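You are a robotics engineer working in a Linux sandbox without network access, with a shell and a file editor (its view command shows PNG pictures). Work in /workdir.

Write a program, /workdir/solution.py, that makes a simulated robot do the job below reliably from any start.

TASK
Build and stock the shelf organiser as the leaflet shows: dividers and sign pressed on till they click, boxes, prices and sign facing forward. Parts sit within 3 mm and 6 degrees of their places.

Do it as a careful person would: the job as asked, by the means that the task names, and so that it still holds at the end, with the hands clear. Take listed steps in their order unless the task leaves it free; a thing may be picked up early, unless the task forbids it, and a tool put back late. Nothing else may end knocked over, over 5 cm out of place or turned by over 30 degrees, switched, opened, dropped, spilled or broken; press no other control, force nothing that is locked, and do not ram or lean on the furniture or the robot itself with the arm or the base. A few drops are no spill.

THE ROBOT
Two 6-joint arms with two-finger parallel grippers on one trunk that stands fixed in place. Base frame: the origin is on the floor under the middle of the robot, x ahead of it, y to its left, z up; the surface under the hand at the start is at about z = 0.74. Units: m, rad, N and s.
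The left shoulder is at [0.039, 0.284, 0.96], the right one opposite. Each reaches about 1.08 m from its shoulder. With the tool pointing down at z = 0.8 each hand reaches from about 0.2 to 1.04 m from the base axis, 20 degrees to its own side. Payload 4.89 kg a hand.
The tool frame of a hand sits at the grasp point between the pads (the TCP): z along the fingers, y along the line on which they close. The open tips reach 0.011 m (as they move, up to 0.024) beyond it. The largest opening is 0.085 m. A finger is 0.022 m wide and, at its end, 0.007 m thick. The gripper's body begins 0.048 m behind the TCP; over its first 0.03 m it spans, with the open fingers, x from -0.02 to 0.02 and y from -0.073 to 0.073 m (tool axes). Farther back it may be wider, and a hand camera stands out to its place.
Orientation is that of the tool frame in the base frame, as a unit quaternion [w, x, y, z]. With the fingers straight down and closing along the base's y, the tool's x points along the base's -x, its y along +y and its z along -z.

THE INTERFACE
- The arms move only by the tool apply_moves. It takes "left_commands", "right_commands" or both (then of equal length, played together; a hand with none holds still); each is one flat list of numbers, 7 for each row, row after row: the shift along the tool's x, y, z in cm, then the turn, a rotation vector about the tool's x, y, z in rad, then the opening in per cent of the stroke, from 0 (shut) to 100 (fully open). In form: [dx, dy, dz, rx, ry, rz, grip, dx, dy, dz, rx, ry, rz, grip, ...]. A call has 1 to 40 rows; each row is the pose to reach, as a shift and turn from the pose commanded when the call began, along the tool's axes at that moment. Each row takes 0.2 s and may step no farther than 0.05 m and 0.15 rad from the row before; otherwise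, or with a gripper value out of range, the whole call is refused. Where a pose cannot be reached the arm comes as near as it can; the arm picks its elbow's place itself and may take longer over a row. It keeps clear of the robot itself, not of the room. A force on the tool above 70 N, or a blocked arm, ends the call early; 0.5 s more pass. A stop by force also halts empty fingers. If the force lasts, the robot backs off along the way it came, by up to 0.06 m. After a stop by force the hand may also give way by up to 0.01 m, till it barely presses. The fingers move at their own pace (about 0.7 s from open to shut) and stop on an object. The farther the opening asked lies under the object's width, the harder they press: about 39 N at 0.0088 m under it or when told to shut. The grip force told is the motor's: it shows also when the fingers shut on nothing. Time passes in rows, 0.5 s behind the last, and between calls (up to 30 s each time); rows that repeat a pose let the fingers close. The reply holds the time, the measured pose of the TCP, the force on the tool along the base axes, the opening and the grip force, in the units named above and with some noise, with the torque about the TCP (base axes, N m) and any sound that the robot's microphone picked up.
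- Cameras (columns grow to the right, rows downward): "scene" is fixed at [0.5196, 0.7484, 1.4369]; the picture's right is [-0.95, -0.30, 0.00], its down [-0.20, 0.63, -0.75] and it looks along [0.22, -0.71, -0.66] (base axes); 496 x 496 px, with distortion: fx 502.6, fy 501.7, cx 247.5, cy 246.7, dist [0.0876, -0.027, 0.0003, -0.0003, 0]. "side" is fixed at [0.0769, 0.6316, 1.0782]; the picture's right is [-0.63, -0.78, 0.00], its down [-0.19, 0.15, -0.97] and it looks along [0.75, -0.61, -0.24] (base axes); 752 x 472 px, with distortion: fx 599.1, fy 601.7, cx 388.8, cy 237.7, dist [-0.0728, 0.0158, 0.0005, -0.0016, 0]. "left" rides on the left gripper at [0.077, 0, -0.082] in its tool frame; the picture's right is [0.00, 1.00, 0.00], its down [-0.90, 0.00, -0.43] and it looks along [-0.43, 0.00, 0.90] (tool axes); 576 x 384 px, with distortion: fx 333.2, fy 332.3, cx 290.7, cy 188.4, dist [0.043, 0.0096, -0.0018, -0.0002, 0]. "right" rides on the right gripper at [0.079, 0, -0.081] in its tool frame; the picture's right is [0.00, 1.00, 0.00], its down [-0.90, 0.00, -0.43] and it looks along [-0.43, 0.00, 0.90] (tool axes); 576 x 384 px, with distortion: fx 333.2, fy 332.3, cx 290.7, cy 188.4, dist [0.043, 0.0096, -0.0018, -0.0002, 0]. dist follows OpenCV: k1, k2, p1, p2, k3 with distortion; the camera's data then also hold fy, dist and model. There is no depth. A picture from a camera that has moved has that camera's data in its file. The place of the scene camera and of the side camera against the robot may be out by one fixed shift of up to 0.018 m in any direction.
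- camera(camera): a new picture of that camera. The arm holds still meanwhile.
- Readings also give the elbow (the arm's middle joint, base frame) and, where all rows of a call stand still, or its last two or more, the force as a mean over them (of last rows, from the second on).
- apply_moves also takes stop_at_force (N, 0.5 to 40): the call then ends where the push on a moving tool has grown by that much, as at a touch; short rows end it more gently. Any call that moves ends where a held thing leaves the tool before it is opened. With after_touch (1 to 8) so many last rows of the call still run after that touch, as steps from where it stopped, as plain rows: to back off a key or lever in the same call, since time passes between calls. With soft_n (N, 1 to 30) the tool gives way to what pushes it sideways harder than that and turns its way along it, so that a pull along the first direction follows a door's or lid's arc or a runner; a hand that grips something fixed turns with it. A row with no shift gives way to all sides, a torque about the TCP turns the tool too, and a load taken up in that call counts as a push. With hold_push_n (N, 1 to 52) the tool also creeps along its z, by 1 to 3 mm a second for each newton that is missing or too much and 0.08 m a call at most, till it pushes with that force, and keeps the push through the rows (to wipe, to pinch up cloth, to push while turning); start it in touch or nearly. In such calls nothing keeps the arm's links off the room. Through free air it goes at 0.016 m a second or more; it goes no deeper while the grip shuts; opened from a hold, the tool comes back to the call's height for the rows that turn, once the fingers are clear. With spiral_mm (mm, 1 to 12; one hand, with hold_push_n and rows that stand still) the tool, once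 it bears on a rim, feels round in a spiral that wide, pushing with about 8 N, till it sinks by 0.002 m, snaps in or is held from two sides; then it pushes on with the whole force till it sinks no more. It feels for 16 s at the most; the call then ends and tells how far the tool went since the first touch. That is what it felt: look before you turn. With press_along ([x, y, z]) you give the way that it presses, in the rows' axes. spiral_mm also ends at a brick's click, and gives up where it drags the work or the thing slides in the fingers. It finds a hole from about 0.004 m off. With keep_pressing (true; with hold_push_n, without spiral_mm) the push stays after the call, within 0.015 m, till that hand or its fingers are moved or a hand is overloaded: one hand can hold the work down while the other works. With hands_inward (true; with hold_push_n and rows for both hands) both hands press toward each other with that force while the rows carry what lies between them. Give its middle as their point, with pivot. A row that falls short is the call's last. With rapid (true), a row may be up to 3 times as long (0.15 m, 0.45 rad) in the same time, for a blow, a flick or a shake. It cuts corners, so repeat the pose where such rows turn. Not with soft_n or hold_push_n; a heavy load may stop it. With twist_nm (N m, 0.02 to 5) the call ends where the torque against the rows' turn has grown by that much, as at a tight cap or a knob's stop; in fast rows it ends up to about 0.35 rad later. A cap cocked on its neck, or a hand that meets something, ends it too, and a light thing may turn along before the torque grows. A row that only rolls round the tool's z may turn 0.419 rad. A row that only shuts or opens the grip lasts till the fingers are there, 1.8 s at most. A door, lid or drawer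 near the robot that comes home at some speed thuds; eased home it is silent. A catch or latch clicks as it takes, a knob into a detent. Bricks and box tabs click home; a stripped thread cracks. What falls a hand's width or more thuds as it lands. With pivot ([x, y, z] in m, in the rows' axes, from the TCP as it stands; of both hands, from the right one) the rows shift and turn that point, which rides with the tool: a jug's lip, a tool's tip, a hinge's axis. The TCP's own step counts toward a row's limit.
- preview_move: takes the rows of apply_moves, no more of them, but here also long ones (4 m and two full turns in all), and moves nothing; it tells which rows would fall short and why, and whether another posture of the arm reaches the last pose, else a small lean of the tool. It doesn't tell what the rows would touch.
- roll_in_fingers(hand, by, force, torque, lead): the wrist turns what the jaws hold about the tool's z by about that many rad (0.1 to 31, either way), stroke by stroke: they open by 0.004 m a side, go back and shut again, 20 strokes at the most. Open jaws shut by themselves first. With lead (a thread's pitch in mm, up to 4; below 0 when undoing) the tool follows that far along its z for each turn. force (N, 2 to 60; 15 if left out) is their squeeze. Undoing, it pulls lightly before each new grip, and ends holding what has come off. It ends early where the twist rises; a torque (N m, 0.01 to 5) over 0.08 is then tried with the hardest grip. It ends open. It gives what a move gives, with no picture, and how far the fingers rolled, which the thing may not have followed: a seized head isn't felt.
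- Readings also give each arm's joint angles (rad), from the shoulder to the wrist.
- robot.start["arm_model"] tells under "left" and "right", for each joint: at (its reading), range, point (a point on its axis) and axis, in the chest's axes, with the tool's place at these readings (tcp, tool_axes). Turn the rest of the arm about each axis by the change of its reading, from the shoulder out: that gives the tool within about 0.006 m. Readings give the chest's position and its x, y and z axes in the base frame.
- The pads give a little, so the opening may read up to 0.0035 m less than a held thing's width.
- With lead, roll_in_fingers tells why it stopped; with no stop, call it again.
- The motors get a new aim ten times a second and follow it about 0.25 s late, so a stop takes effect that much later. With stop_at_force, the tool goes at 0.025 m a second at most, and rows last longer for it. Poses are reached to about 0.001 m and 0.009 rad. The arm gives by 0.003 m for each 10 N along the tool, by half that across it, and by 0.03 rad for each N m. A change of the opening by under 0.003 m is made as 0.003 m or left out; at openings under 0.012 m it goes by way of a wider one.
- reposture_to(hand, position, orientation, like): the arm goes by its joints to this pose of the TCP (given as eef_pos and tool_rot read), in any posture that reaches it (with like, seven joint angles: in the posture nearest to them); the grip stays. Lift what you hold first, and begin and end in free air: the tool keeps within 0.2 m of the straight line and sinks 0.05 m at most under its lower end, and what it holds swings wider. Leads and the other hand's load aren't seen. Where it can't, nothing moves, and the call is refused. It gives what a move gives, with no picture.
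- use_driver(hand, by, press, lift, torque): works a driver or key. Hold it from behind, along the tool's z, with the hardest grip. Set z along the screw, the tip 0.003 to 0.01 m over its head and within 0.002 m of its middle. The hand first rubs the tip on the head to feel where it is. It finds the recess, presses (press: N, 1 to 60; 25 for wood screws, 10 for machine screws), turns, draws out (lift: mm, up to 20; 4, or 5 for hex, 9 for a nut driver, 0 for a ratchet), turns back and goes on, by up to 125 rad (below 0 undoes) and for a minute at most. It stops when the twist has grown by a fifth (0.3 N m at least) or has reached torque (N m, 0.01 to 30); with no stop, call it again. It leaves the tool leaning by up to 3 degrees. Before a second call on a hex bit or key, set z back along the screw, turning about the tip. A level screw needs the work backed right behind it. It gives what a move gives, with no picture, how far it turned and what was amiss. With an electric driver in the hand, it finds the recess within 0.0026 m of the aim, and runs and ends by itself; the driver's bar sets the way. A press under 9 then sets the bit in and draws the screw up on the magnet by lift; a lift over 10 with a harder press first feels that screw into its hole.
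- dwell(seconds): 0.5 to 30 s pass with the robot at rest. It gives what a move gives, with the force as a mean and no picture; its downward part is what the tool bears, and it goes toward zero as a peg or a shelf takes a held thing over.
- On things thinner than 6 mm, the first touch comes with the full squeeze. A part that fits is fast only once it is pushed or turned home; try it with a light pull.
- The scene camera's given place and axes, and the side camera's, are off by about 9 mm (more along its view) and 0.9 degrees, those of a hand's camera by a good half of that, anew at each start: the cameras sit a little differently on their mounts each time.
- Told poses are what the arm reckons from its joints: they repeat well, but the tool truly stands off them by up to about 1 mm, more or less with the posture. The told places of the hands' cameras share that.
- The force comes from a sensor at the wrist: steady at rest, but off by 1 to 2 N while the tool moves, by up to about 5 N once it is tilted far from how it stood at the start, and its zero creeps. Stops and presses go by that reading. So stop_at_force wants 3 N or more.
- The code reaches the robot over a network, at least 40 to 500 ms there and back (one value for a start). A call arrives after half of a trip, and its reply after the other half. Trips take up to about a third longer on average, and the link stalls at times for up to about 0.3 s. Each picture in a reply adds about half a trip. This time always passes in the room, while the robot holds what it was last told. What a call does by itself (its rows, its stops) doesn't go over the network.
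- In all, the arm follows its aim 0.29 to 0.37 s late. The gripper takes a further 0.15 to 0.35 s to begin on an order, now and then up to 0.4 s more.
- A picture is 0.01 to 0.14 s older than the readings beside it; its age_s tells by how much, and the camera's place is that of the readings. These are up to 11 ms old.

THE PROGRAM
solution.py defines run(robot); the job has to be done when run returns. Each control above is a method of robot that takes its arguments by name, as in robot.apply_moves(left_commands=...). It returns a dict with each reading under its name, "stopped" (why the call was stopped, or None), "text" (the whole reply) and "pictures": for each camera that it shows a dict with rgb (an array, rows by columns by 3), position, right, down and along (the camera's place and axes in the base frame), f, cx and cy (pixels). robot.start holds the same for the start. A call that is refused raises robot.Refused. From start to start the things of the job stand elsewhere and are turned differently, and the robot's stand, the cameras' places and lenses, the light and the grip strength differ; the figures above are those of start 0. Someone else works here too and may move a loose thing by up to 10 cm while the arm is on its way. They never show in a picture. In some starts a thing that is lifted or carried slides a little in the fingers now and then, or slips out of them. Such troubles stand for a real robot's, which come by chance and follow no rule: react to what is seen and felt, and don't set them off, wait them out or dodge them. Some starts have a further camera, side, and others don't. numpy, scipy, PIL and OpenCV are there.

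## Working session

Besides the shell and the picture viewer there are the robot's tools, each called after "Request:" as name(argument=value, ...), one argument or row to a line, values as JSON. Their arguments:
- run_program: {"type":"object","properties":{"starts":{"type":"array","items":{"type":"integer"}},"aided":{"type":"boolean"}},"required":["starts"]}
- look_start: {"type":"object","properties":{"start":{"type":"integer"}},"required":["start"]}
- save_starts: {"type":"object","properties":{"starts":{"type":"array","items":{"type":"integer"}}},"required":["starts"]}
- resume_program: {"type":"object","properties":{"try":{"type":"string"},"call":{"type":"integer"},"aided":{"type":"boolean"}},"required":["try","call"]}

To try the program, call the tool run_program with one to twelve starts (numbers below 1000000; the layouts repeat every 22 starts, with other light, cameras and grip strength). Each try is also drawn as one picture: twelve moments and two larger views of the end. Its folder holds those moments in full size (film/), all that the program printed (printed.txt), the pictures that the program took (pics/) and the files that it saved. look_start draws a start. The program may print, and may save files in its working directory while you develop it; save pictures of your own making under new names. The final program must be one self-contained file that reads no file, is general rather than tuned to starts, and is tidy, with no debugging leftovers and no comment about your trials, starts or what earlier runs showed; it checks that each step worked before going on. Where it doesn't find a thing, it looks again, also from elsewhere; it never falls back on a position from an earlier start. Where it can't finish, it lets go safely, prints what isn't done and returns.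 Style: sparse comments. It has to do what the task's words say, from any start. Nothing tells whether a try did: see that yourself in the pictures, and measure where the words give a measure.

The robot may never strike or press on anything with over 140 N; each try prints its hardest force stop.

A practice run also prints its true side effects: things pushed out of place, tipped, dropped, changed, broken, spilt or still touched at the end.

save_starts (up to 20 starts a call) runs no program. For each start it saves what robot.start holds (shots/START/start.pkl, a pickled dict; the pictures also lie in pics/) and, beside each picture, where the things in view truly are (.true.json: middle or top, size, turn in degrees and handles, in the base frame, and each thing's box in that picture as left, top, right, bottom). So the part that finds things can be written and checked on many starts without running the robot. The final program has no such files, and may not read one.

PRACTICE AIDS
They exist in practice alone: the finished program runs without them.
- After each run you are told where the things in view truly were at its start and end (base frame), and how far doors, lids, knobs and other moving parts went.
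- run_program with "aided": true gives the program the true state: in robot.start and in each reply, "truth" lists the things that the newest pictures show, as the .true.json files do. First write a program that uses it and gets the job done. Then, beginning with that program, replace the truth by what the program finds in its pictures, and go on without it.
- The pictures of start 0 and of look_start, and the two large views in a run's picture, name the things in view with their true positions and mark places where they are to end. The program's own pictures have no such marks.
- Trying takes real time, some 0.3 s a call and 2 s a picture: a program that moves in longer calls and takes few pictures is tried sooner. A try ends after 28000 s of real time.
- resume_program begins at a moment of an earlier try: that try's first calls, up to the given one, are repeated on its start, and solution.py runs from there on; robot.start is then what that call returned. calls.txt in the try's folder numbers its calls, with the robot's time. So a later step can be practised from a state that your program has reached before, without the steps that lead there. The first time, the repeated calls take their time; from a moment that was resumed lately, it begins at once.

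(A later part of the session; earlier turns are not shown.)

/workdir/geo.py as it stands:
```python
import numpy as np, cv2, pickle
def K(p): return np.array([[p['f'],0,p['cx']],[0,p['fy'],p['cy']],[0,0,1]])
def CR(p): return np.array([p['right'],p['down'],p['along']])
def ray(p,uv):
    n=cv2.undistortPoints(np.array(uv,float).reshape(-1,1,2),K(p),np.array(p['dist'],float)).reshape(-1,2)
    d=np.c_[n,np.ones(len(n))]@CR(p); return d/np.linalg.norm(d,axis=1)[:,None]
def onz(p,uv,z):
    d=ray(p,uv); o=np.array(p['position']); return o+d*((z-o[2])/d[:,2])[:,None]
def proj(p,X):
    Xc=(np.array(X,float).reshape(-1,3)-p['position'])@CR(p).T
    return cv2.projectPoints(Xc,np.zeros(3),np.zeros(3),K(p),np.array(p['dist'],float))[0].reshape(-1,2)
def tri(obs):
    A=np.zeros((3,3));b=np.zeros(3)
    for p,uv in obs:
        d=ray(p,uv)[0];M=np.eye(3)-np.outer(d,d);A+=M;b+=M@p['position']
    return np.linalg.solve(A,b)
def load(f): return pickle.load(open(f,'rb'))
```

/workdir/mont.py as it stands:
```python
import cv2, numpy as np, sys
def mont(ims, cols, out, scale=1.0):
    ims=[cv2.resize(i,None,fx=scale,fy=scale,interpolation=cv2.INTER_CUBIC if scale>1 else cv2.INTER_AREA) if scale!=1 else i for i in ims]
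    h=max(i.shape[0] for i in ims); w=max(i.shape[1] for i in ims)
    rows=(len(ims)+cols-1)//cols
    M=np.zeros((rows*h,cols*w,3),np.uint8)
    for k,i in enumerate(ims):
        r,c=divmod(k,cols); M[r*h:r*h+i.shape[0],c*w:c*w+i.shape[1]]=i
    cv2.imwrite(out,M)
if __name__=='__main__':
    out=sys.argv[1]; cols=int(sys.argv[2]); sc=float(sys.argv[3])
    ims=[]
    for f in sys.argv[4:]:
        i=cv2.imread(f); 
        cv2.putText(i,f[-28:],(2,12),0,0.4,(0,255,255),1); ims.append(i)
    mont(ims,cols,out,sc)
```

View /workdir/tmp/a.png

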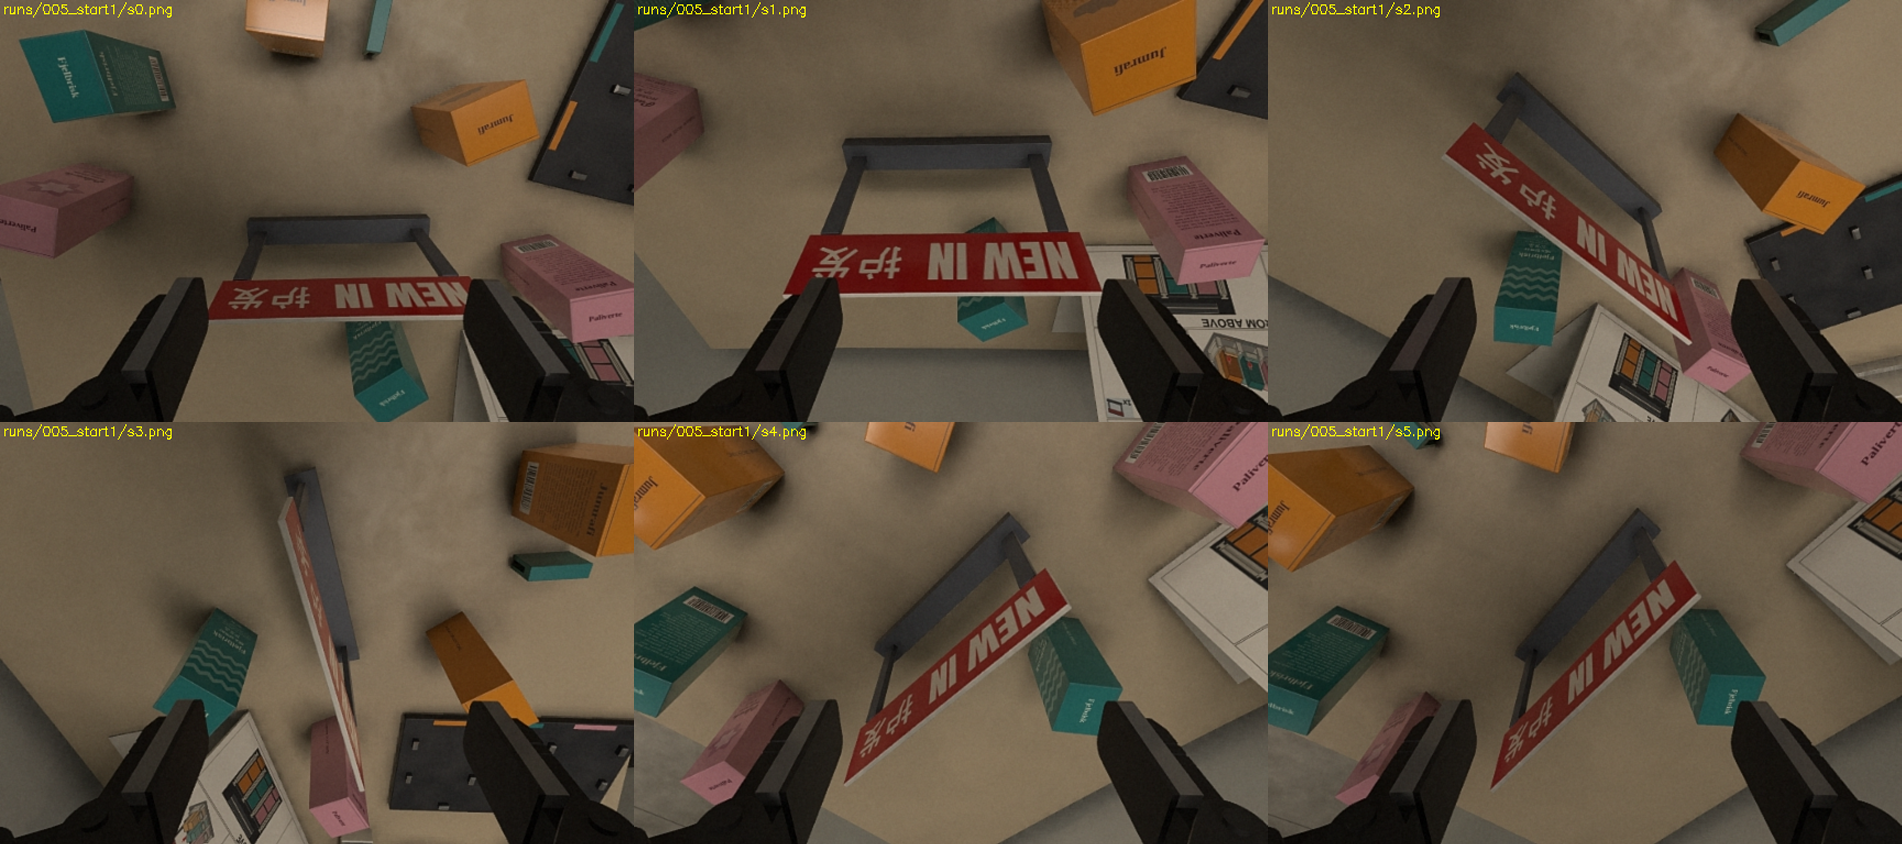

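View /workdir/tmp/b.png

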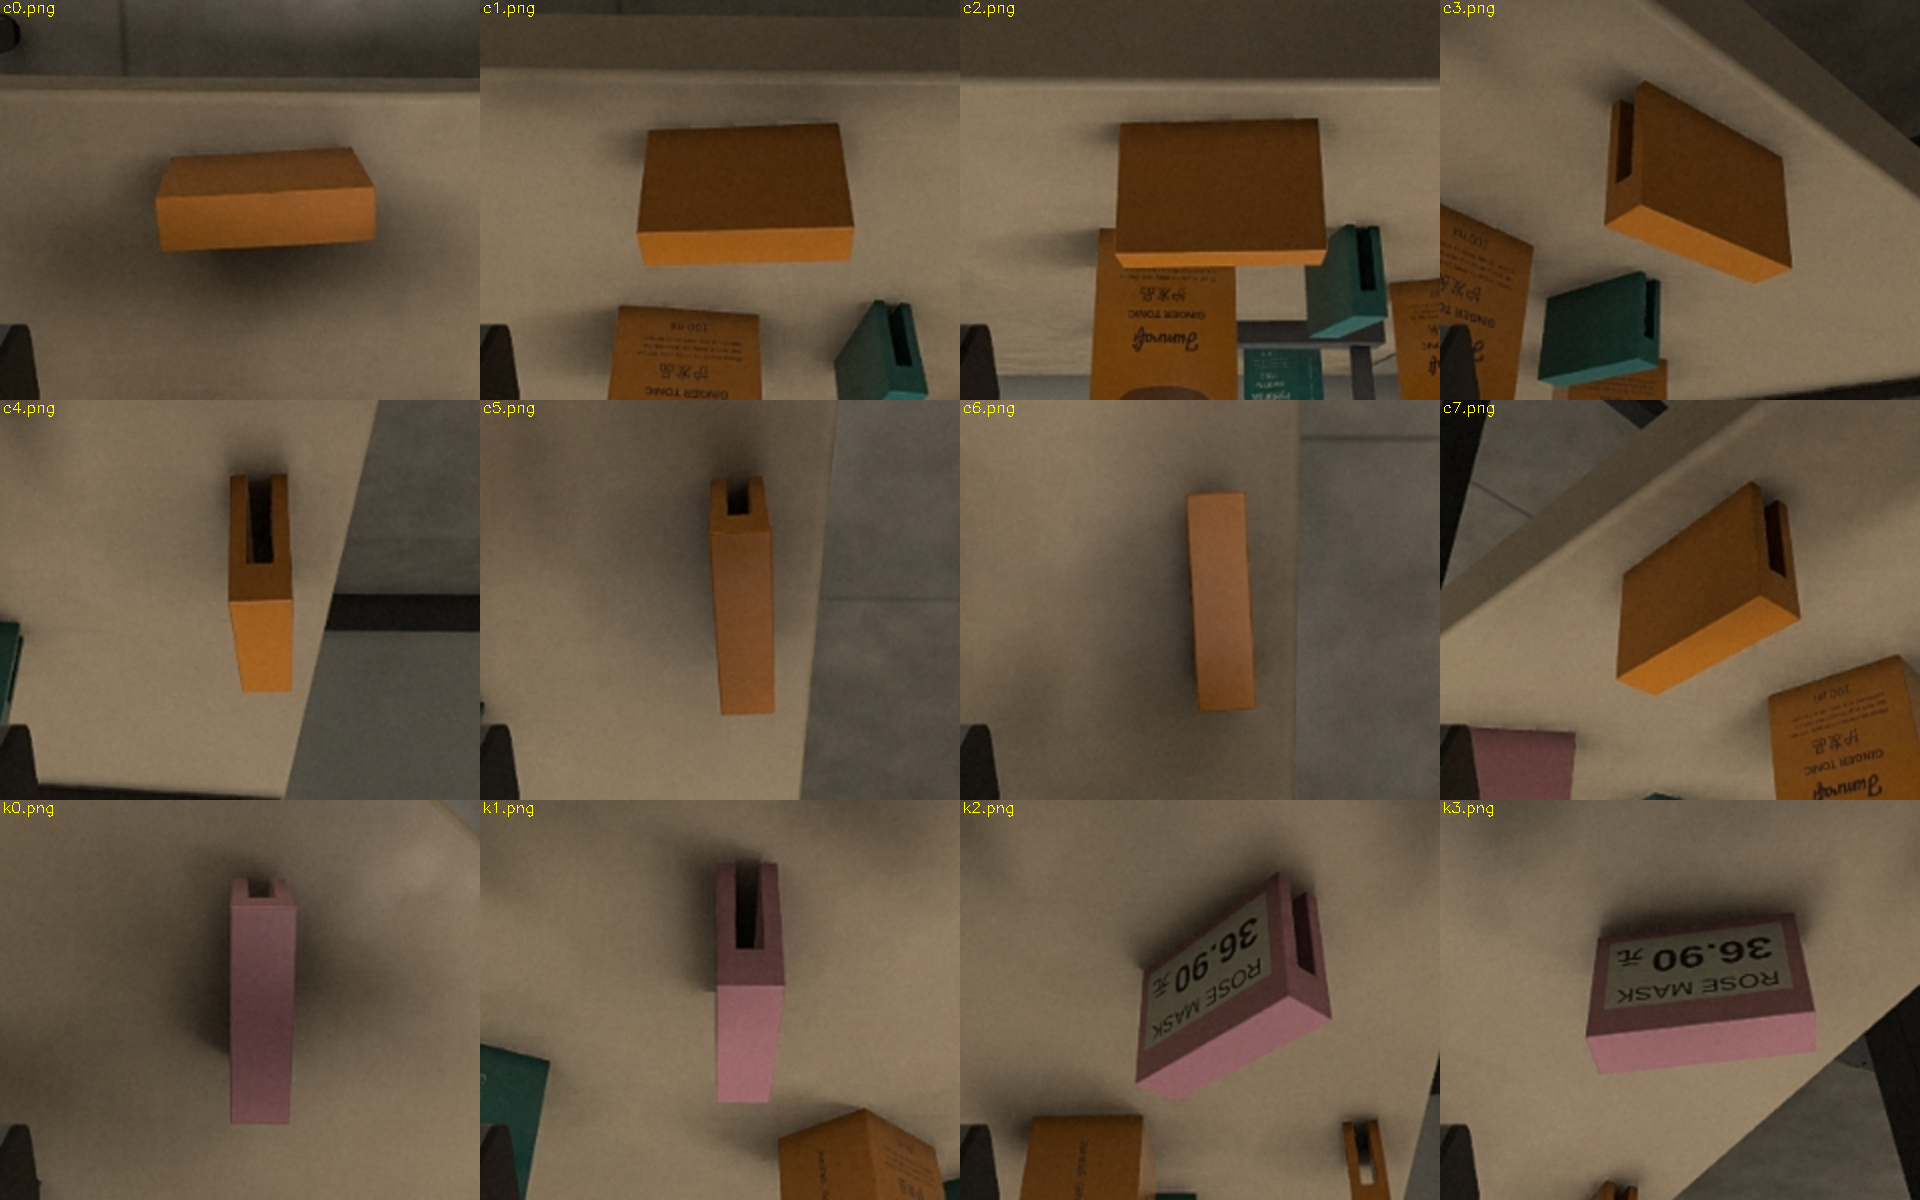

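View /workdir/tmp/c.png

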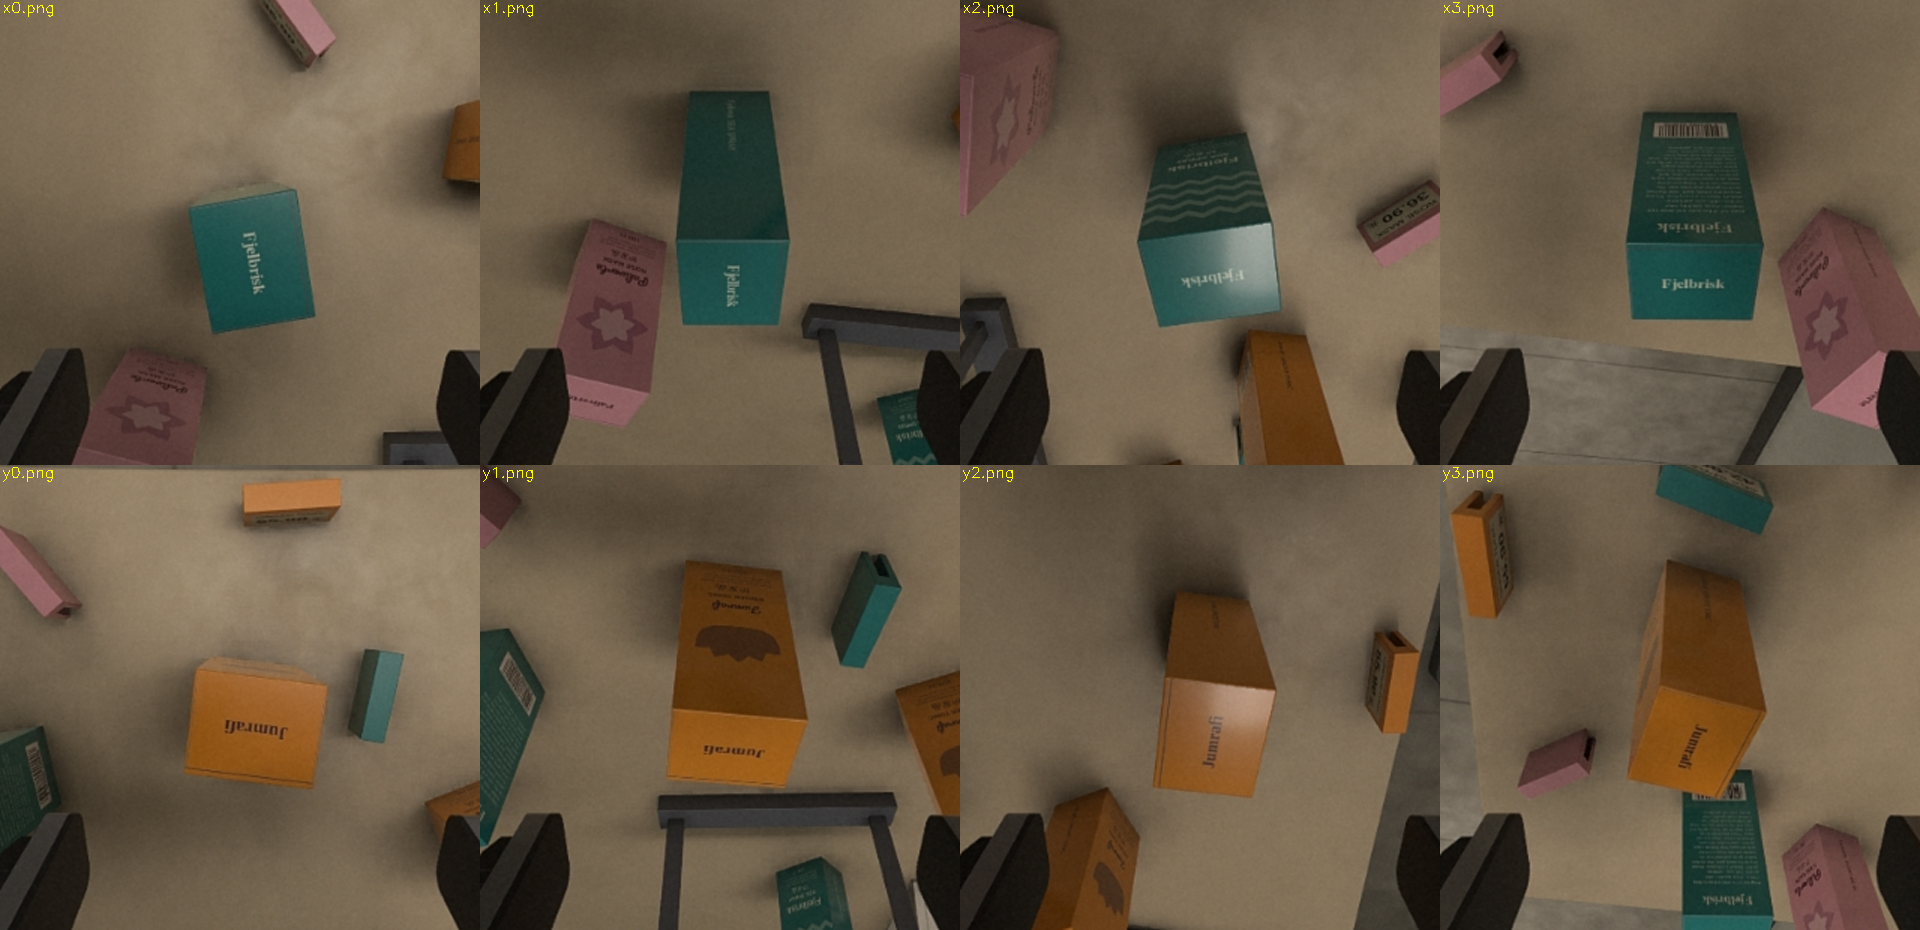

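```bash
cd /workdir
cat > meas.py <<'E'
import numpy as np, cv2, pickle
from scipy.spatial.transform import Rotation as Rot
from scipy.optimize import least_squares
def rv(w): return Rot.from_rotvec(w).as_matrix()
class V:
    def __init__(s,f):
        p=pickle.load(open(f,'rb')); s.p=p; s.name=f
        s.rgb=p['rgb']; s.img=cv2.GaussianBlur(p['rgb'].astype(np.float32),(0,0),0.6)
        u,_,vt=np.linalg.svd(np.array([p['right'],p['down'],p['along']])); s.R0=u@vt; s.p0=np.array(p['position'])
    def pose(s,c): return rv(c[3:])@s.R0, s.p0+s.R0.T@c[:3]
    def proj(s,X,c):
        R,o=s.pose(c); Y=(X-o)@R.T; x=Y[:,0]/Y[:,2]; y=Y[:,1]/Y[:,2]
        k1,k2,p1,p2,k3=s.p['dist']; r=x*x+y*y; g=1+k1*r+k2*r*r
        return np.c_[(x*g+2*p1*x*y+p2*(r+2*x*x))*s.p['f']+s.p['cx'],(y*g+p1*(r+2*y*y)+2*p2*x*y)*s.p['fy']+s.p['cy']]
def box_edges(B):
    E=[]
    for lo,hi in B:
        for a in range(3):
            b,c=[k for k in range(3) if k!=a]
            for u in (lo,hi):
                for v in (lo,hi):
                    p=np.zeros(3);p[b]=u[b];p[c]=v[c];q=p.copy();p[a]=lo[a];q[a]=hi[a];E.append([p,q])
    return np.array(E)
def inside(B,P): return ((P[:,None]>B[None,:,0])&(P[:,None]<B[None,:,1])).all(2).any(1)
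def hidden(B,P,o,eps=2e-4):
    d=o-P; d[np.abs(d)<1e-9]=1e-9
    t0=(B[None,:,0]+eps-P[:,None])/d[:,None]; t1=(B[None,:,1]-eps-P[:,None])/d[:,None]
    a=np.minimum(t0,t1).max(2); b=np.maximum(t0,t1).min(2)
    return ((a<b)&(b>0)&(a<1)).any(1)
class Obj:
    def __init__(s,fn,par,free,pose,posefn,step=0.003,concave=False):
        s.fn=fn;s.par=dict(par);s.free=free;s.pose=np.array(pose,float);s.posefn=posefn;s.step=step;s.concave=concave;s.sample()
    def geom(s,par):
        B,X,auto=s.fn(par); B=np.array(B,float).reshape(-1,2,3)/1000; X=np.array(X,float).reshape(-1,2,3)/1000
        return B,(np.concatenate([box_edges(B[:auto]),X]) if auto else X),auto*12
    def sample(s):
        B,E,na=s.geom(s.par); I=[];F=[]
        for i,(p,q) in enumerate(E):
            L=np.linalg.norm(q-p); n=max(1,int(L/s.step)); f=(np.arange(n)+.5)/n
            if i<na:
                P=p+f[:,None]*(q-p); a=np.argmax(abs(q-p)); b,c=[np.eye(3)[k]*3e-4 for k in range(3) if k!=a]
                cnt=sum(inside(B,P+u*b+v*c).astype(int) for u in(1,-1) for v in(1,-1))
                f=f[(cnt==1)|((cnt==3)&s.concave)]
            I+=[i]*len(f);F+=list(f)
        s.I=np.array(I);s.F=np.array(F)
    def pts(s,par,pose):
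        B,E,_=s.geom(par); P=E[s.I,0]+s.F[:,None]*(E[s.I,1]-E[s.I,0]); D=E[s.I,1]-E[s.I,0]; D/=np.linalg.norm(D,axis=1)[:,None]
        R,t=s.posefn(pose,par); return P,D,B,R,t
def flat(pose,par): return rv([0,0,pose[2]]),np.array([pose[0],pose[1],0.74])
def fingers(uv): return (uv[:,1]>236)&((uv[:,0]<205)|(uv[:,0]>440))
def search(v,uv,n,W):
    t=np.c_[-n[:,1],n[:,0]]; s=np.arange(-W-1,W+1.01,0.5); a=np.arange(-2,3)*1.0
    Q=uv[:,None,None]+s[None,:,None,None]*n[:,None,None]+a[None,None,:,None]*t[:,None,None]
    Q=Q.reshape(len(uv),-1,2).astype(np.float32)
    pr=cv2.remap(v.img,Q[...,0],Q[...,1],cv2.INTER_LINEAR,borderMode=cv2.BORDER_REPLICATE).reshape(len(uv),len(s),len(a),3).mean(2)
    g=np.linalg.norm(pr[:,2:]-pr[:,:-2],axis=2); s=s[1:-1]
    pk=(g[:,1:-1]>=g[:,:-2])&(g[:,1:-1]>g[:,2:])
    sc=np.where(pk,np.sqrt(g[:,1:-1])*np.exp(-.5*(s[1:-1]/(0.7*W))**2),0); k=sc.argmax(1)+1; r=np.arange(len(uv))
    l,m,h=g[r,k-1],g[r,k],g[r,k+1]; off=s[k]+0.25*(l-h)/np.minimum(l-2*m+h,-1e-6)
    return off,np.where(sc.max(1)>0,m,0)
def bundle(pairs,cam,Ws=(10,8,6,4,3,2.5,2),camfree=True,nuis=True,thr=5,shape=True):
    objs=list({id(o):o for v,o in pairs}.values()); views=list({id(v):v for v,o in pairs}.values())
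    for v in views:
        if not hasattr(v,'nu'): v.nu=np.zeros(6)
    groups=list({id(o.par):o for o in objs}.values())
    for W in Ws:
        M=[]
        for v,o in pairs:
            P,D,B,R,t=o.pts(o.par,o.pose); c=cam+v.nu; eye=v.pose(c)[1]
            X=P@R.T+t; uv=v.proj(X,c); d=v.proj(X+1e-4*D@R.T,c)-uv; L=np.linalg.norm(d,axis=1); n=np.c_[-d[:,1],d[:,0]]/L[:,None]
            ok=~hidden(B,P,R.T@(eye-t))&(uv>6).all(1)&(uv<[570,378]).all(1)&~fingers(uv)&(L>0.04)
            i=np.nonzero(ok)[0]
            if len(i)==0: continue
            off,g=search(v,uv[i],n[i],W); k=g>thr
            M.append((v,o,i[k],n[i][k],(uv[i]+off[:,None]*n[i])[k],np.minimum(g[k]/15,1)))
        sh=shape and W<=6
        def unpack(x):
            c=x[:6] if camfree else cam; k=6; po={};pa={};nu={}
            for o in objs: po[id(o)]=x[k:k+len(o.pose)];k+=len(o.pose)
            for o in groups:
                p=dict(o.par)
                for f in o.free:
                    if sh: p[f]=x[k]*1000
                    k+=1
                pa[id(o.par)]=p
            for v in views: nu[id(v)]=x[k:k+6]*(nuis);k+=6
            return c,po,pa,nu
        x0=np.concatenate([cam]+[o.pose for o in objs]+[[o.par[f]/1000 for f in o.free] for o in groups]+[v.nu for v in views])
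        def res(x):
            c,po,pa,nu=unpack(x); out=[]; C={}
            for o in objs:
                P,D,B,R,t=o.pts(pa[id(o.par)],po[id(o)]); C[id(o)]=P@R.T+t
            for v,o,i,n,m,w in M: out.append(((v.proj(C[id(o)][i],c+nu[id(v)])-m)*n).sum(1)*w)
            return np.concatenate(out)
        nv=len(views)*6
        pw=np.r_[np.full(len(x0)-nv,20.),np.tile([1/1e-4]*3+[1/3e-4]*3,len(views))]; xp=np.r_[x0[:-nv],np.zeros(nv)]
        x=x0.copy(); r0=res(x); J=np.array([(res(x+1e-6*e)-r0)/1e-6 for e in np.eye(len(x))]).T
        for it in range(8):
            r=r0+J@(x-x0); w=1/(1+(r/(0.15*W))**2)
            x=x-np.linalg.solve((J.T*w)@J+np.diag(pw**2),(J.T*w)@r+pw**2*(x-xp))
        c,po,pa,nu=unpack(x); cam=c.copy()
        for o in objs: o.pose=po[id(o)].copy()
        for o in groups: o.par.update(pa[id(o.par)])
        for v in views: v.nu=nu[id(v)].copy()
        for o in objs: o.sample()
    r=res(x); print('n',len(r),'med',np.median(abs(r)).round(3),'cam',(cam[:3]*1000).round(2),np.degrees(cam[3:]).round(2),'nu rms',(np.std([v.nu for v in views],0)*1000).round(2))
    for o in objs: print('  pose',o.pose[:2].round(4),np.degrees(o.pose[2]).round(2),o.pose[3:].round(4))
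    for o in groups: print('  ',{k:round(float(x),2) for k,x in o.par.items()})
    return cam
def draw(v,objs,cam,sc=3,crop=None):
    im=cv2.resize(v.rgb[...,::-1],None,fx=sc,fy=sc,interpolation=cv2.INTER_CUBIC); c=cam+getattr(v,'nu',0); U=[]
    for o in objs:
        st=o.step;o.step=0.0015;o.sample();P,D,B,R,t=o.pts(o.par,o.pose);o.step=st;o.sample()
        uv=v.proj(P@R.T+t,c)[~hidden(B,P,R.T@(v.pose(c)[1]-t))]; U.append(uv)
        for p in uv: cv2.circle(im,tuple(np.round((p+.5)*sc-.5).astype(int)),1,(0,255,0),-1)
    if crop:
        m=np.concatenate(U).mean(0)*sc; x=int(np.clip(m[0]-crop[0]/2,0,im.shape[1]-crop[0])); y=int(np.clip(m[1]-crop[1]/2,0,im.shape[0]-crop[1])); im=im[y:y+crop[1],x:x+crop[0]]
    return im
def rect(x,y,a,b,z): 
    c=[[x-a,y-b,z],[x+a,y-b,z],[x+a,y+b,z],[x-a,y+b,z]]; return [[c[i],c[(i+1)%4]] for i in range(4)]
E
python3 - <<'E'
from geo import *
R='runs/004_start1/'
p=load(R+'b3.pkl'); s=1.1
a=np.radians(-14);M=np.array([[np.cos(a),np.sin(a)],[-np.sin(a),np.cos(a)]])
f=lambda uv,z:((onz(p,(np.array(uv)-[0,422])/s,z)[:,:2]-[0.762,0.111])@M.T*1000).round(1)
print(f([[91,474],[573,467],[151,476],[231,489],[292,476],[371,488],[431,473],[513,484]],0.75))
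print(f([[118,540],[261,538],[403,537],[548,534],[125,645],[264,644],[401,642],[542,640],[223,737],[444,733]],0.76))
p=load(R+'ds4.pkl'); g=lambda uv,z:onz(p,(np.array(uv)-[640,560])/2+[130,50],z)[:,:2]*1000
q=g([[760,710],[729,790],[1279,906],[1249,985],[815,731],[773,716],[800,726],[765,735],[749,775],[808,768],[803,779]],0.79);print(q.round(1), [np.linalg.norm(q[i]-q[j]).round(1) for i,j in[(0,1),(0,2),(0,4),(0,5),(5,6),(7,8),(9,10)]],q[:4].mean(0),np.degrees(np.arctan2(*(q[2]-q[0])[::-1])))
p=load(R+'dl6.pkl'); g=lambda uv,z:onz(p,(np.array(uv)-[0,1120])/2+[130,50],z)[:,:2]*1000
q=g([[81,1210],[12,1412],[631,1416],[545,1620],[141,1232],[123,1290]],0.76);print(q.round(1), [np.linalg.norm(q[i]-q[j]).round(1) for i,j in[(0,1),(0,2),(0,4),(4,5)]],q[:4].mean(0),np.degrees(np.arctan2(*(q[2]-q[0])[::-1])))
E
```

```text
[[ 146.9 -103.1]
 [-161.5 -105.4]
 [ 109.3 -102.6]
 [  58.1  -94.9]
 [  18.1 -103.1]
 [ -33.6  -95.2]
 [ -72.3 -104.1]
 [-125.   -96.1]]
[[ 127.7  -60.4]
 [  37.7  -62. ]
 [ -53.   -62.1]
 [-143.2  -62.5]
 [ 127.3    6.7]
 [  37.2    6.4]
 [ -52.9    5.5]
 [-143.3    4.6]
 [  65.7   69.3]
 [ -82.2   67. ]]
[[919.6 260.3]
 [927.4 279.8]
 [792.9 309. ]
 [800.1 328.4]
 [906.3 265.4]
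 [916.4 261.8]
 [909.9 264.2]
 [918.5 266.4]
 [922.5 276.2]
 [908.1 274.5]
 [909.4 277.2]] [np.float64(21.0), np.float64(135.6), np.float64(14.2), np.float64(3.4), np.float64(7.0), np.float64(10.6), np.float64(3.0)] [860.01514401 294.38179105] 158.98187669474328
[[957.7 475.7]
 [992.4 514.2]
 [855.  566.9]
 [889.5 605.9]
 [946.2 485.6]
 [955.5 496.6]] [np.float64(51.9), np.float64(137.4), np.float64(15.2), np.float64(14.4)] [923.65178804 540.66511432] 138.4109243962981
```

```bash
cd /workdir; cat > m1.py <<'E'
from meas import *
from mont import mont
import glob
def base(p):
    B=[[[-p['L'],-p['W'],0],[p['L'],p['W'],p['H']]]]; X=rect(0,0,p['L'],p['W'],p['H'])
    for k in(-1,0,1): X+=rect(k*p['pitch'],p['sy'],p['sl'],p['sw'],p['H'])
    for k in(-1.5,-.5,.5,1.5):
        for y in(p['y1'],p['y2']):
            X+=rect(k*p['pitch2'],y,p['a'],p['b'],p['T'])
    for k in(-1,1): X+=rect(k*p['x3'],p['y3'],p['b'],p['a'],p['T'])
    return B,X,0
def div(p):
    L,T,H=p['L'],p['T'],p['H']; B=[[[-L+p['P'],-p['R'],0],[L-p['P'],p['R'],p['RH']]],[[-L+p['P']-1,-p['w'],5],[L-p['P']+1,p['w'],p['WH']]]]
    for s in(-1,1):
        for a,b,t in((L-p['f1'],L,T),(L-p['P'],L-p['P']+p['f2'],T),(L-p['P']+1,L-1,p['web'])):
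            B.append([[min(s*a,s*b),-t,0],[max(s*a,s*b),t,H]])
    return B,[],len(B)
def lying(pose,par): 
    R=rv([0,0,pose[2]])@rv([np.pi/2,0,0]); return R,np.array([pose[0],pose[1],0.74+par['T']/1000])-R@[0,0,0.025]
if __name__=='__main__':
    R='runs/004_start1/'
    bp=dict(L=148,W=92,H=10,pitch=86,sy=-87,sl=24.5,sw=4,pitch2=86,y1=-50,y2=14,a=2,b=5.5,T=20,x3=70,y3=75)
    ob=Obj(base,bp,list(bp),[0.76,0.108,np.radians(-14)],flat,step=0.004)
    vb=[V(f) for f in sorted(glob.glob(R+'b?.pkl'))]
    cam=bundle([(v,ob) for v in vb],np.zeros(6),Ws=(25,20,15,10,8,6,6,6,4,3,2.5,2))
    dp=dict(L=67,T=10.5,H=50,P=14.5,R=10.5,RH=14,w=1.5,WH=46,f1=3.5,f2=3.5,web=5.3)
    o1=Obj(div,dp,list(dp),[0.862,0.294,np.radians(159)],flat); o2=Obj(div,dp,list(dp),[0.926,0.541,np.radians(138.4)],lying); o2.par=o1.par
    v1=[V(f) for f in sorted(glob.glob(R+'ds?.pkl'))]; v2=[V(f) for f in sorted(glob.glob(R+'dl?.pkl'))]
    prs=[(v,o1) for v in v1]+[(v,o2) for v in v2]
    bundle(prs,cam,Ws=(20,15,10,8,6,6,4),camfree=False)
    cam=bundle(prs+[(v,ob) for v in vb],cam,Ws=(6,4,3,2.5,2,2))
    mont([draw(vb[3],[ob],cam,1.6,(900,600)),draw(vb[4],[ob],cam,1.6,(900,600)),draw(v1[3],[o1],cam,3,(900,600)),draw(v2[1],[o2],cam,2.8,(900,600))],2,'tmp/a.png')
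    pickle.dump(cam,open('tmp/cam_l1.pkl','wb'))
E
time python3 m1.py
```

```text
n 2574 med 0.191 cam [ -9.28  10.61 -54.27] [ 0.1  -0.12 -0.32] nu rms [0.03 0.04 0.04 0.08 0.1  0.07]
  pose [0.7613 0.112 ] -13.93 []
   {'L': 187.47, 'W': 116.41, 'H': 12.09, 'pitch': 110.56, 'sy': -109.87, 'sl': 31.37, 'sw': 4.64, 'pitch2': 110.06, 'y1': -64.81, 'y2': 18.14, 'a': 2.71, 'b': 7.22, 'T': 23.55, 'x3': 90.66, 'y3': 93.34}
n 3304 med 2.779 cam [ -9.28  10.61 -54.27] [ 0.1  -0.12 -0.32] nu rms [0.12 0.09 0.02 0.18 0.25 0.04]
  pose [0.8652 0.3011] 159.9 []
  pose [0.9246 0.5432] 137.99 []
   {'L': 67.98, 'T': 10.39, 'H': 51.0, 'P': 12.14, 'R': 10.07, 'RH': 18.95, 'w': 2.69, 'WH': 44.72, 'f1': 0.48, 'f2': 0.44, 'web': 6.45}Traceback (most recent call last):
  File "/workdir/m1.py", line 31, in <module>
    cam=bundle(prs+[(v,ob) for v in vb],cam,Ws=(6,4,3,2.5,2,2))
  File "/workdir/meas.py", line 106, in bundle
    r=res(x); print('n',len(r),'med',np.median(abs(r)).round(3),'cam',(cam[:3]*1000).round(2),np.degrees(cam[3:]).round(2),'nu rms',(np.std([v.nu for v in views],0)*1000).round(2))
  File "/workdir/meas.py", line 93, in res
    for v,o,i,n,m,w in M: out.append(((v.proj(C[id(o)][i],c+nu[id(v)])-m)*n).sum(1)*w)
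                                              ~~~~~~~~^^^
IndexError: index 530 is out of bounds for axis 0 with size 528

real	0m11.149s
user	0m11.549s
sys	0m0.314s
```

View /workdir/tmp/a.png

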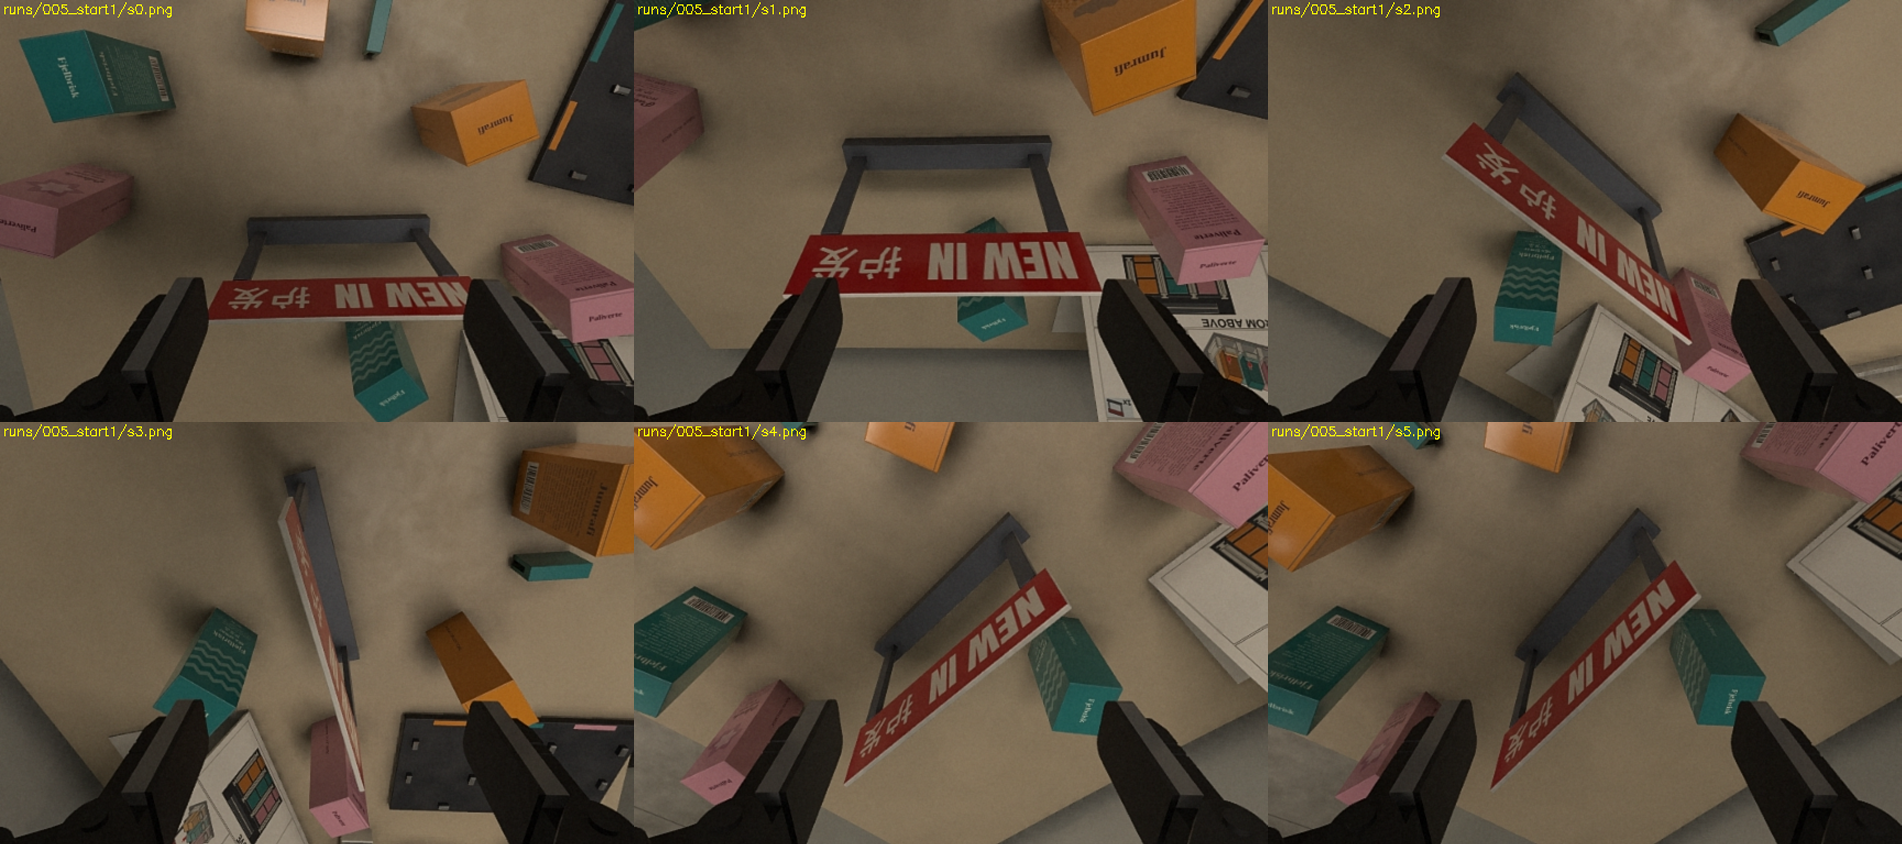

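```bash
cd /workdir; python3 - <<'E'
s=open('meas.py').read()
s=s.replace("        for o in objs: o.sample()\n    r=res(x); print","        r=res(x)\n        for o in objs: o.sample()\n    print")
open('meas.py','w').write(s)
s=open('m1.py').read()
s=s.replace("bp=dict(L=148,W=92,H=10,pitch=86,sy=-87,sl=24.5,sw=4,pitch2=86,y1=-50,y2=14,a=2,b=5.5,T=20,x3=70,y3=75)","bp=dict(L=145,W=90,H=10,pitch=85.5,sy=-85,sl=24.3,sw=3.6,pitch2=85,y1=-50,y2=14,a=2,b=5.5,T=19,x3=70,y3=72)")
s=s.replace("ob=Obj(base,bp,list(bp),[0.76,0.108","ob=Obj(base,bp,list(bp)[2:],[0.761,0.112").replace("vb],np.zeros(6)","vb],np.array([-.007,.006,.012,0,0,0])")
open('m1.py','w').write(s)
E
python3 m1.py
```

```text
n 1985 med 0.153 cam [-7.08  8.39 14.72] [ 0.12 -0.11 -0.32] nu rms [0.02 0.05 0.06 0.11 0.08 0.05]
  pose [0.7615 0.1115] -13.94 []
   {'L': 145.0, 'W': 90.0, 'H': 11.57, 'pitch': 85.49, 'sy': -84.94, 'sl': 24.27, 'sw': 3.59, 'pitch2': 85.19, 'y1': -50.15, 'y2': 14.03, 'a': 2.09, 'b': 5.59, 'T': 20.27, 'x3': 70.16, 'y3': 72.21}
n 4159 med 0.327 cam [-7.08  8.39 14.72] [ 0.12 -0.11 -0.32] nu rms [0.1  0.09 0.06 0.11 0.14 0.03]
  pose [0.865  0.3026] 160.29 []
  pose [0.9315 0.5487] 138.04 []
   {'L': 66.09, 'T': 10.0, 'H': 47.86, 'P': 13.75, 'R': 9.44, 'RH': 12.87, 'w': 0.97, 'WH': 46.19, 'f1': 3.8, 'f2': 3.75, 'web': 5.15}
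n 5954 med 0.156 cam [-7.63  8.65 14.9 ] [ 0.06 -0.23 -0.12] nu rms [0.05 0.07 0.04 0.11 0.09 0.03]
  pose [0.8654 0.3041] 158.81 []
  pose [0.9316 0.5488] 138.25 []
  pose [0.7615 0.1115] -13.72 []
   {'L': 66.25, 'T': 9.87, 'H': 47.88, 'P': 13.78, 'R': 9.89, 'RH': 12.78, 'w': 1.85, 'WH': 45.88, 'f1': 3.77, 'f2': 3.73, 'web': 4.97}
   {'L': 145.0, 'W': 90.0, 'H': 11.44, 'pitch': 85.52, 'sy': -84.9, 'sl': 24.29, 'sw': 3.59, 'pitch2': 85.14, 'y1': -50.12, 'y2': 14.02, 'a': 2.09, 'b': 5.59, 'T': 20.25, 'x3': 70.09, 'y3': 72.17}
```

```bash
cd /workdir; cat > m2.py <<'E'
from m1 import *
R='runs/004_start1/'
bp={'L': 145.0, 'W': 90.0, 'H': 11.57, 'pitch': 85.49, 'sy': -84.94, 'sl': 24.27, 'sw': 3.59, 'pitch2': 85.19, 'y1': -50.15, 'y2': 14.03, 'a': 2.09, 'b': 5.59, 'T': 20.27, 'x3': 70.16, 'y3': 72.21}
ob=Obj(base,bp,list(bp),[0.7615,0.1115,np.radians(-13.9)],flat,step=0.004)
vb=[V(f) for f in sorted(glob.glob(R+'b?.pkl')+glob.glob('runs/005_start1/b?.pkl'))]
cam=pickle.load(open('tmp/cam_l1.pkl','rb'))
dp={'L': 66.25, 'T': 9.87, 'H': 47.88, 'P': 13.78, 'R': 9.89, 'RH': 12.78, 'w': 1.85, 'WH': 45.88, 'f1': 3.77, 'f2': 3.73, 'web': 4.97}
o1=Obj(div,dp,list(dp),[0.8654,0.3041,np.radians(158.8)],flat); o2=Obj(div,dp,list(dp),[0.9316,0.5488,np.radians(138.25)],lying); o2.par=o1.par
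v1=[V(f) for f in sorted(glob.glob(R+'ds?.pkl'))]; v2=[V(f) for f in sorted(glob.glob(R+'dl?.pkl'))]
ov=V(R+'ov.pkl')
prs=[(v,o1) for v in v1+[ov,v2[7],v2[8]]]+[(v,o2) for v in v2+[ov]]+[(v,ob) for v in vb+[ov,v1[7],v1[6]]]
cam=bundle(prs,cam,Ws=(6,4,3,2.5,2,2))
mont([draw(vb[3],[ob],cam,1.6,(900,600)),draw(ov,[ob,o1,o2],cam,1.6,(900,600)),draw(v1[3],[o1],cam,3,(900,600)),draw(v2[1],[o2],cam,2.8,(900,600))],2,'tmp/a.png')
pickle.dump(cam,open('tmp/cam_l1.pkl','wb'))
E
python3 m2.py
```

```text
n 7785 med 0.15 cam [-7.52  8.5  15.79] [ 0.09 -0.2  -0.19] nu rms [0.05 0.07 0.04 0.11 0.11 0.03]
  pose [0.8654 0.304 ] 158.76 []
  pose [0.9317 0.5488] 138.18 []
  pose [0.7614 0.1114] -13.77 []
   {'L': 65.91, 'T': 9.8, 'H': 47.67, 'P': 13.71, 'R': 9.83, 'RH': 12.71, 'w': 1.85, 'WH': 45.65, 'f1': 3.75, 'f2': 3.71, 'web': 4.94}
   {'L': 144.33, 'W': 89.62, 'H': 11.6, 'pitch': 85.08, 'sy': -84.55, 'sl': 24.15, 'sw': 3.55, 'pitch2': 84.81, 'y1': -49.91, 'y2': 13.99, 'a': 2.1, 'b': 5.58, 'T': 20.19, 'x3': 69.82, 'y3': 71.93}
```

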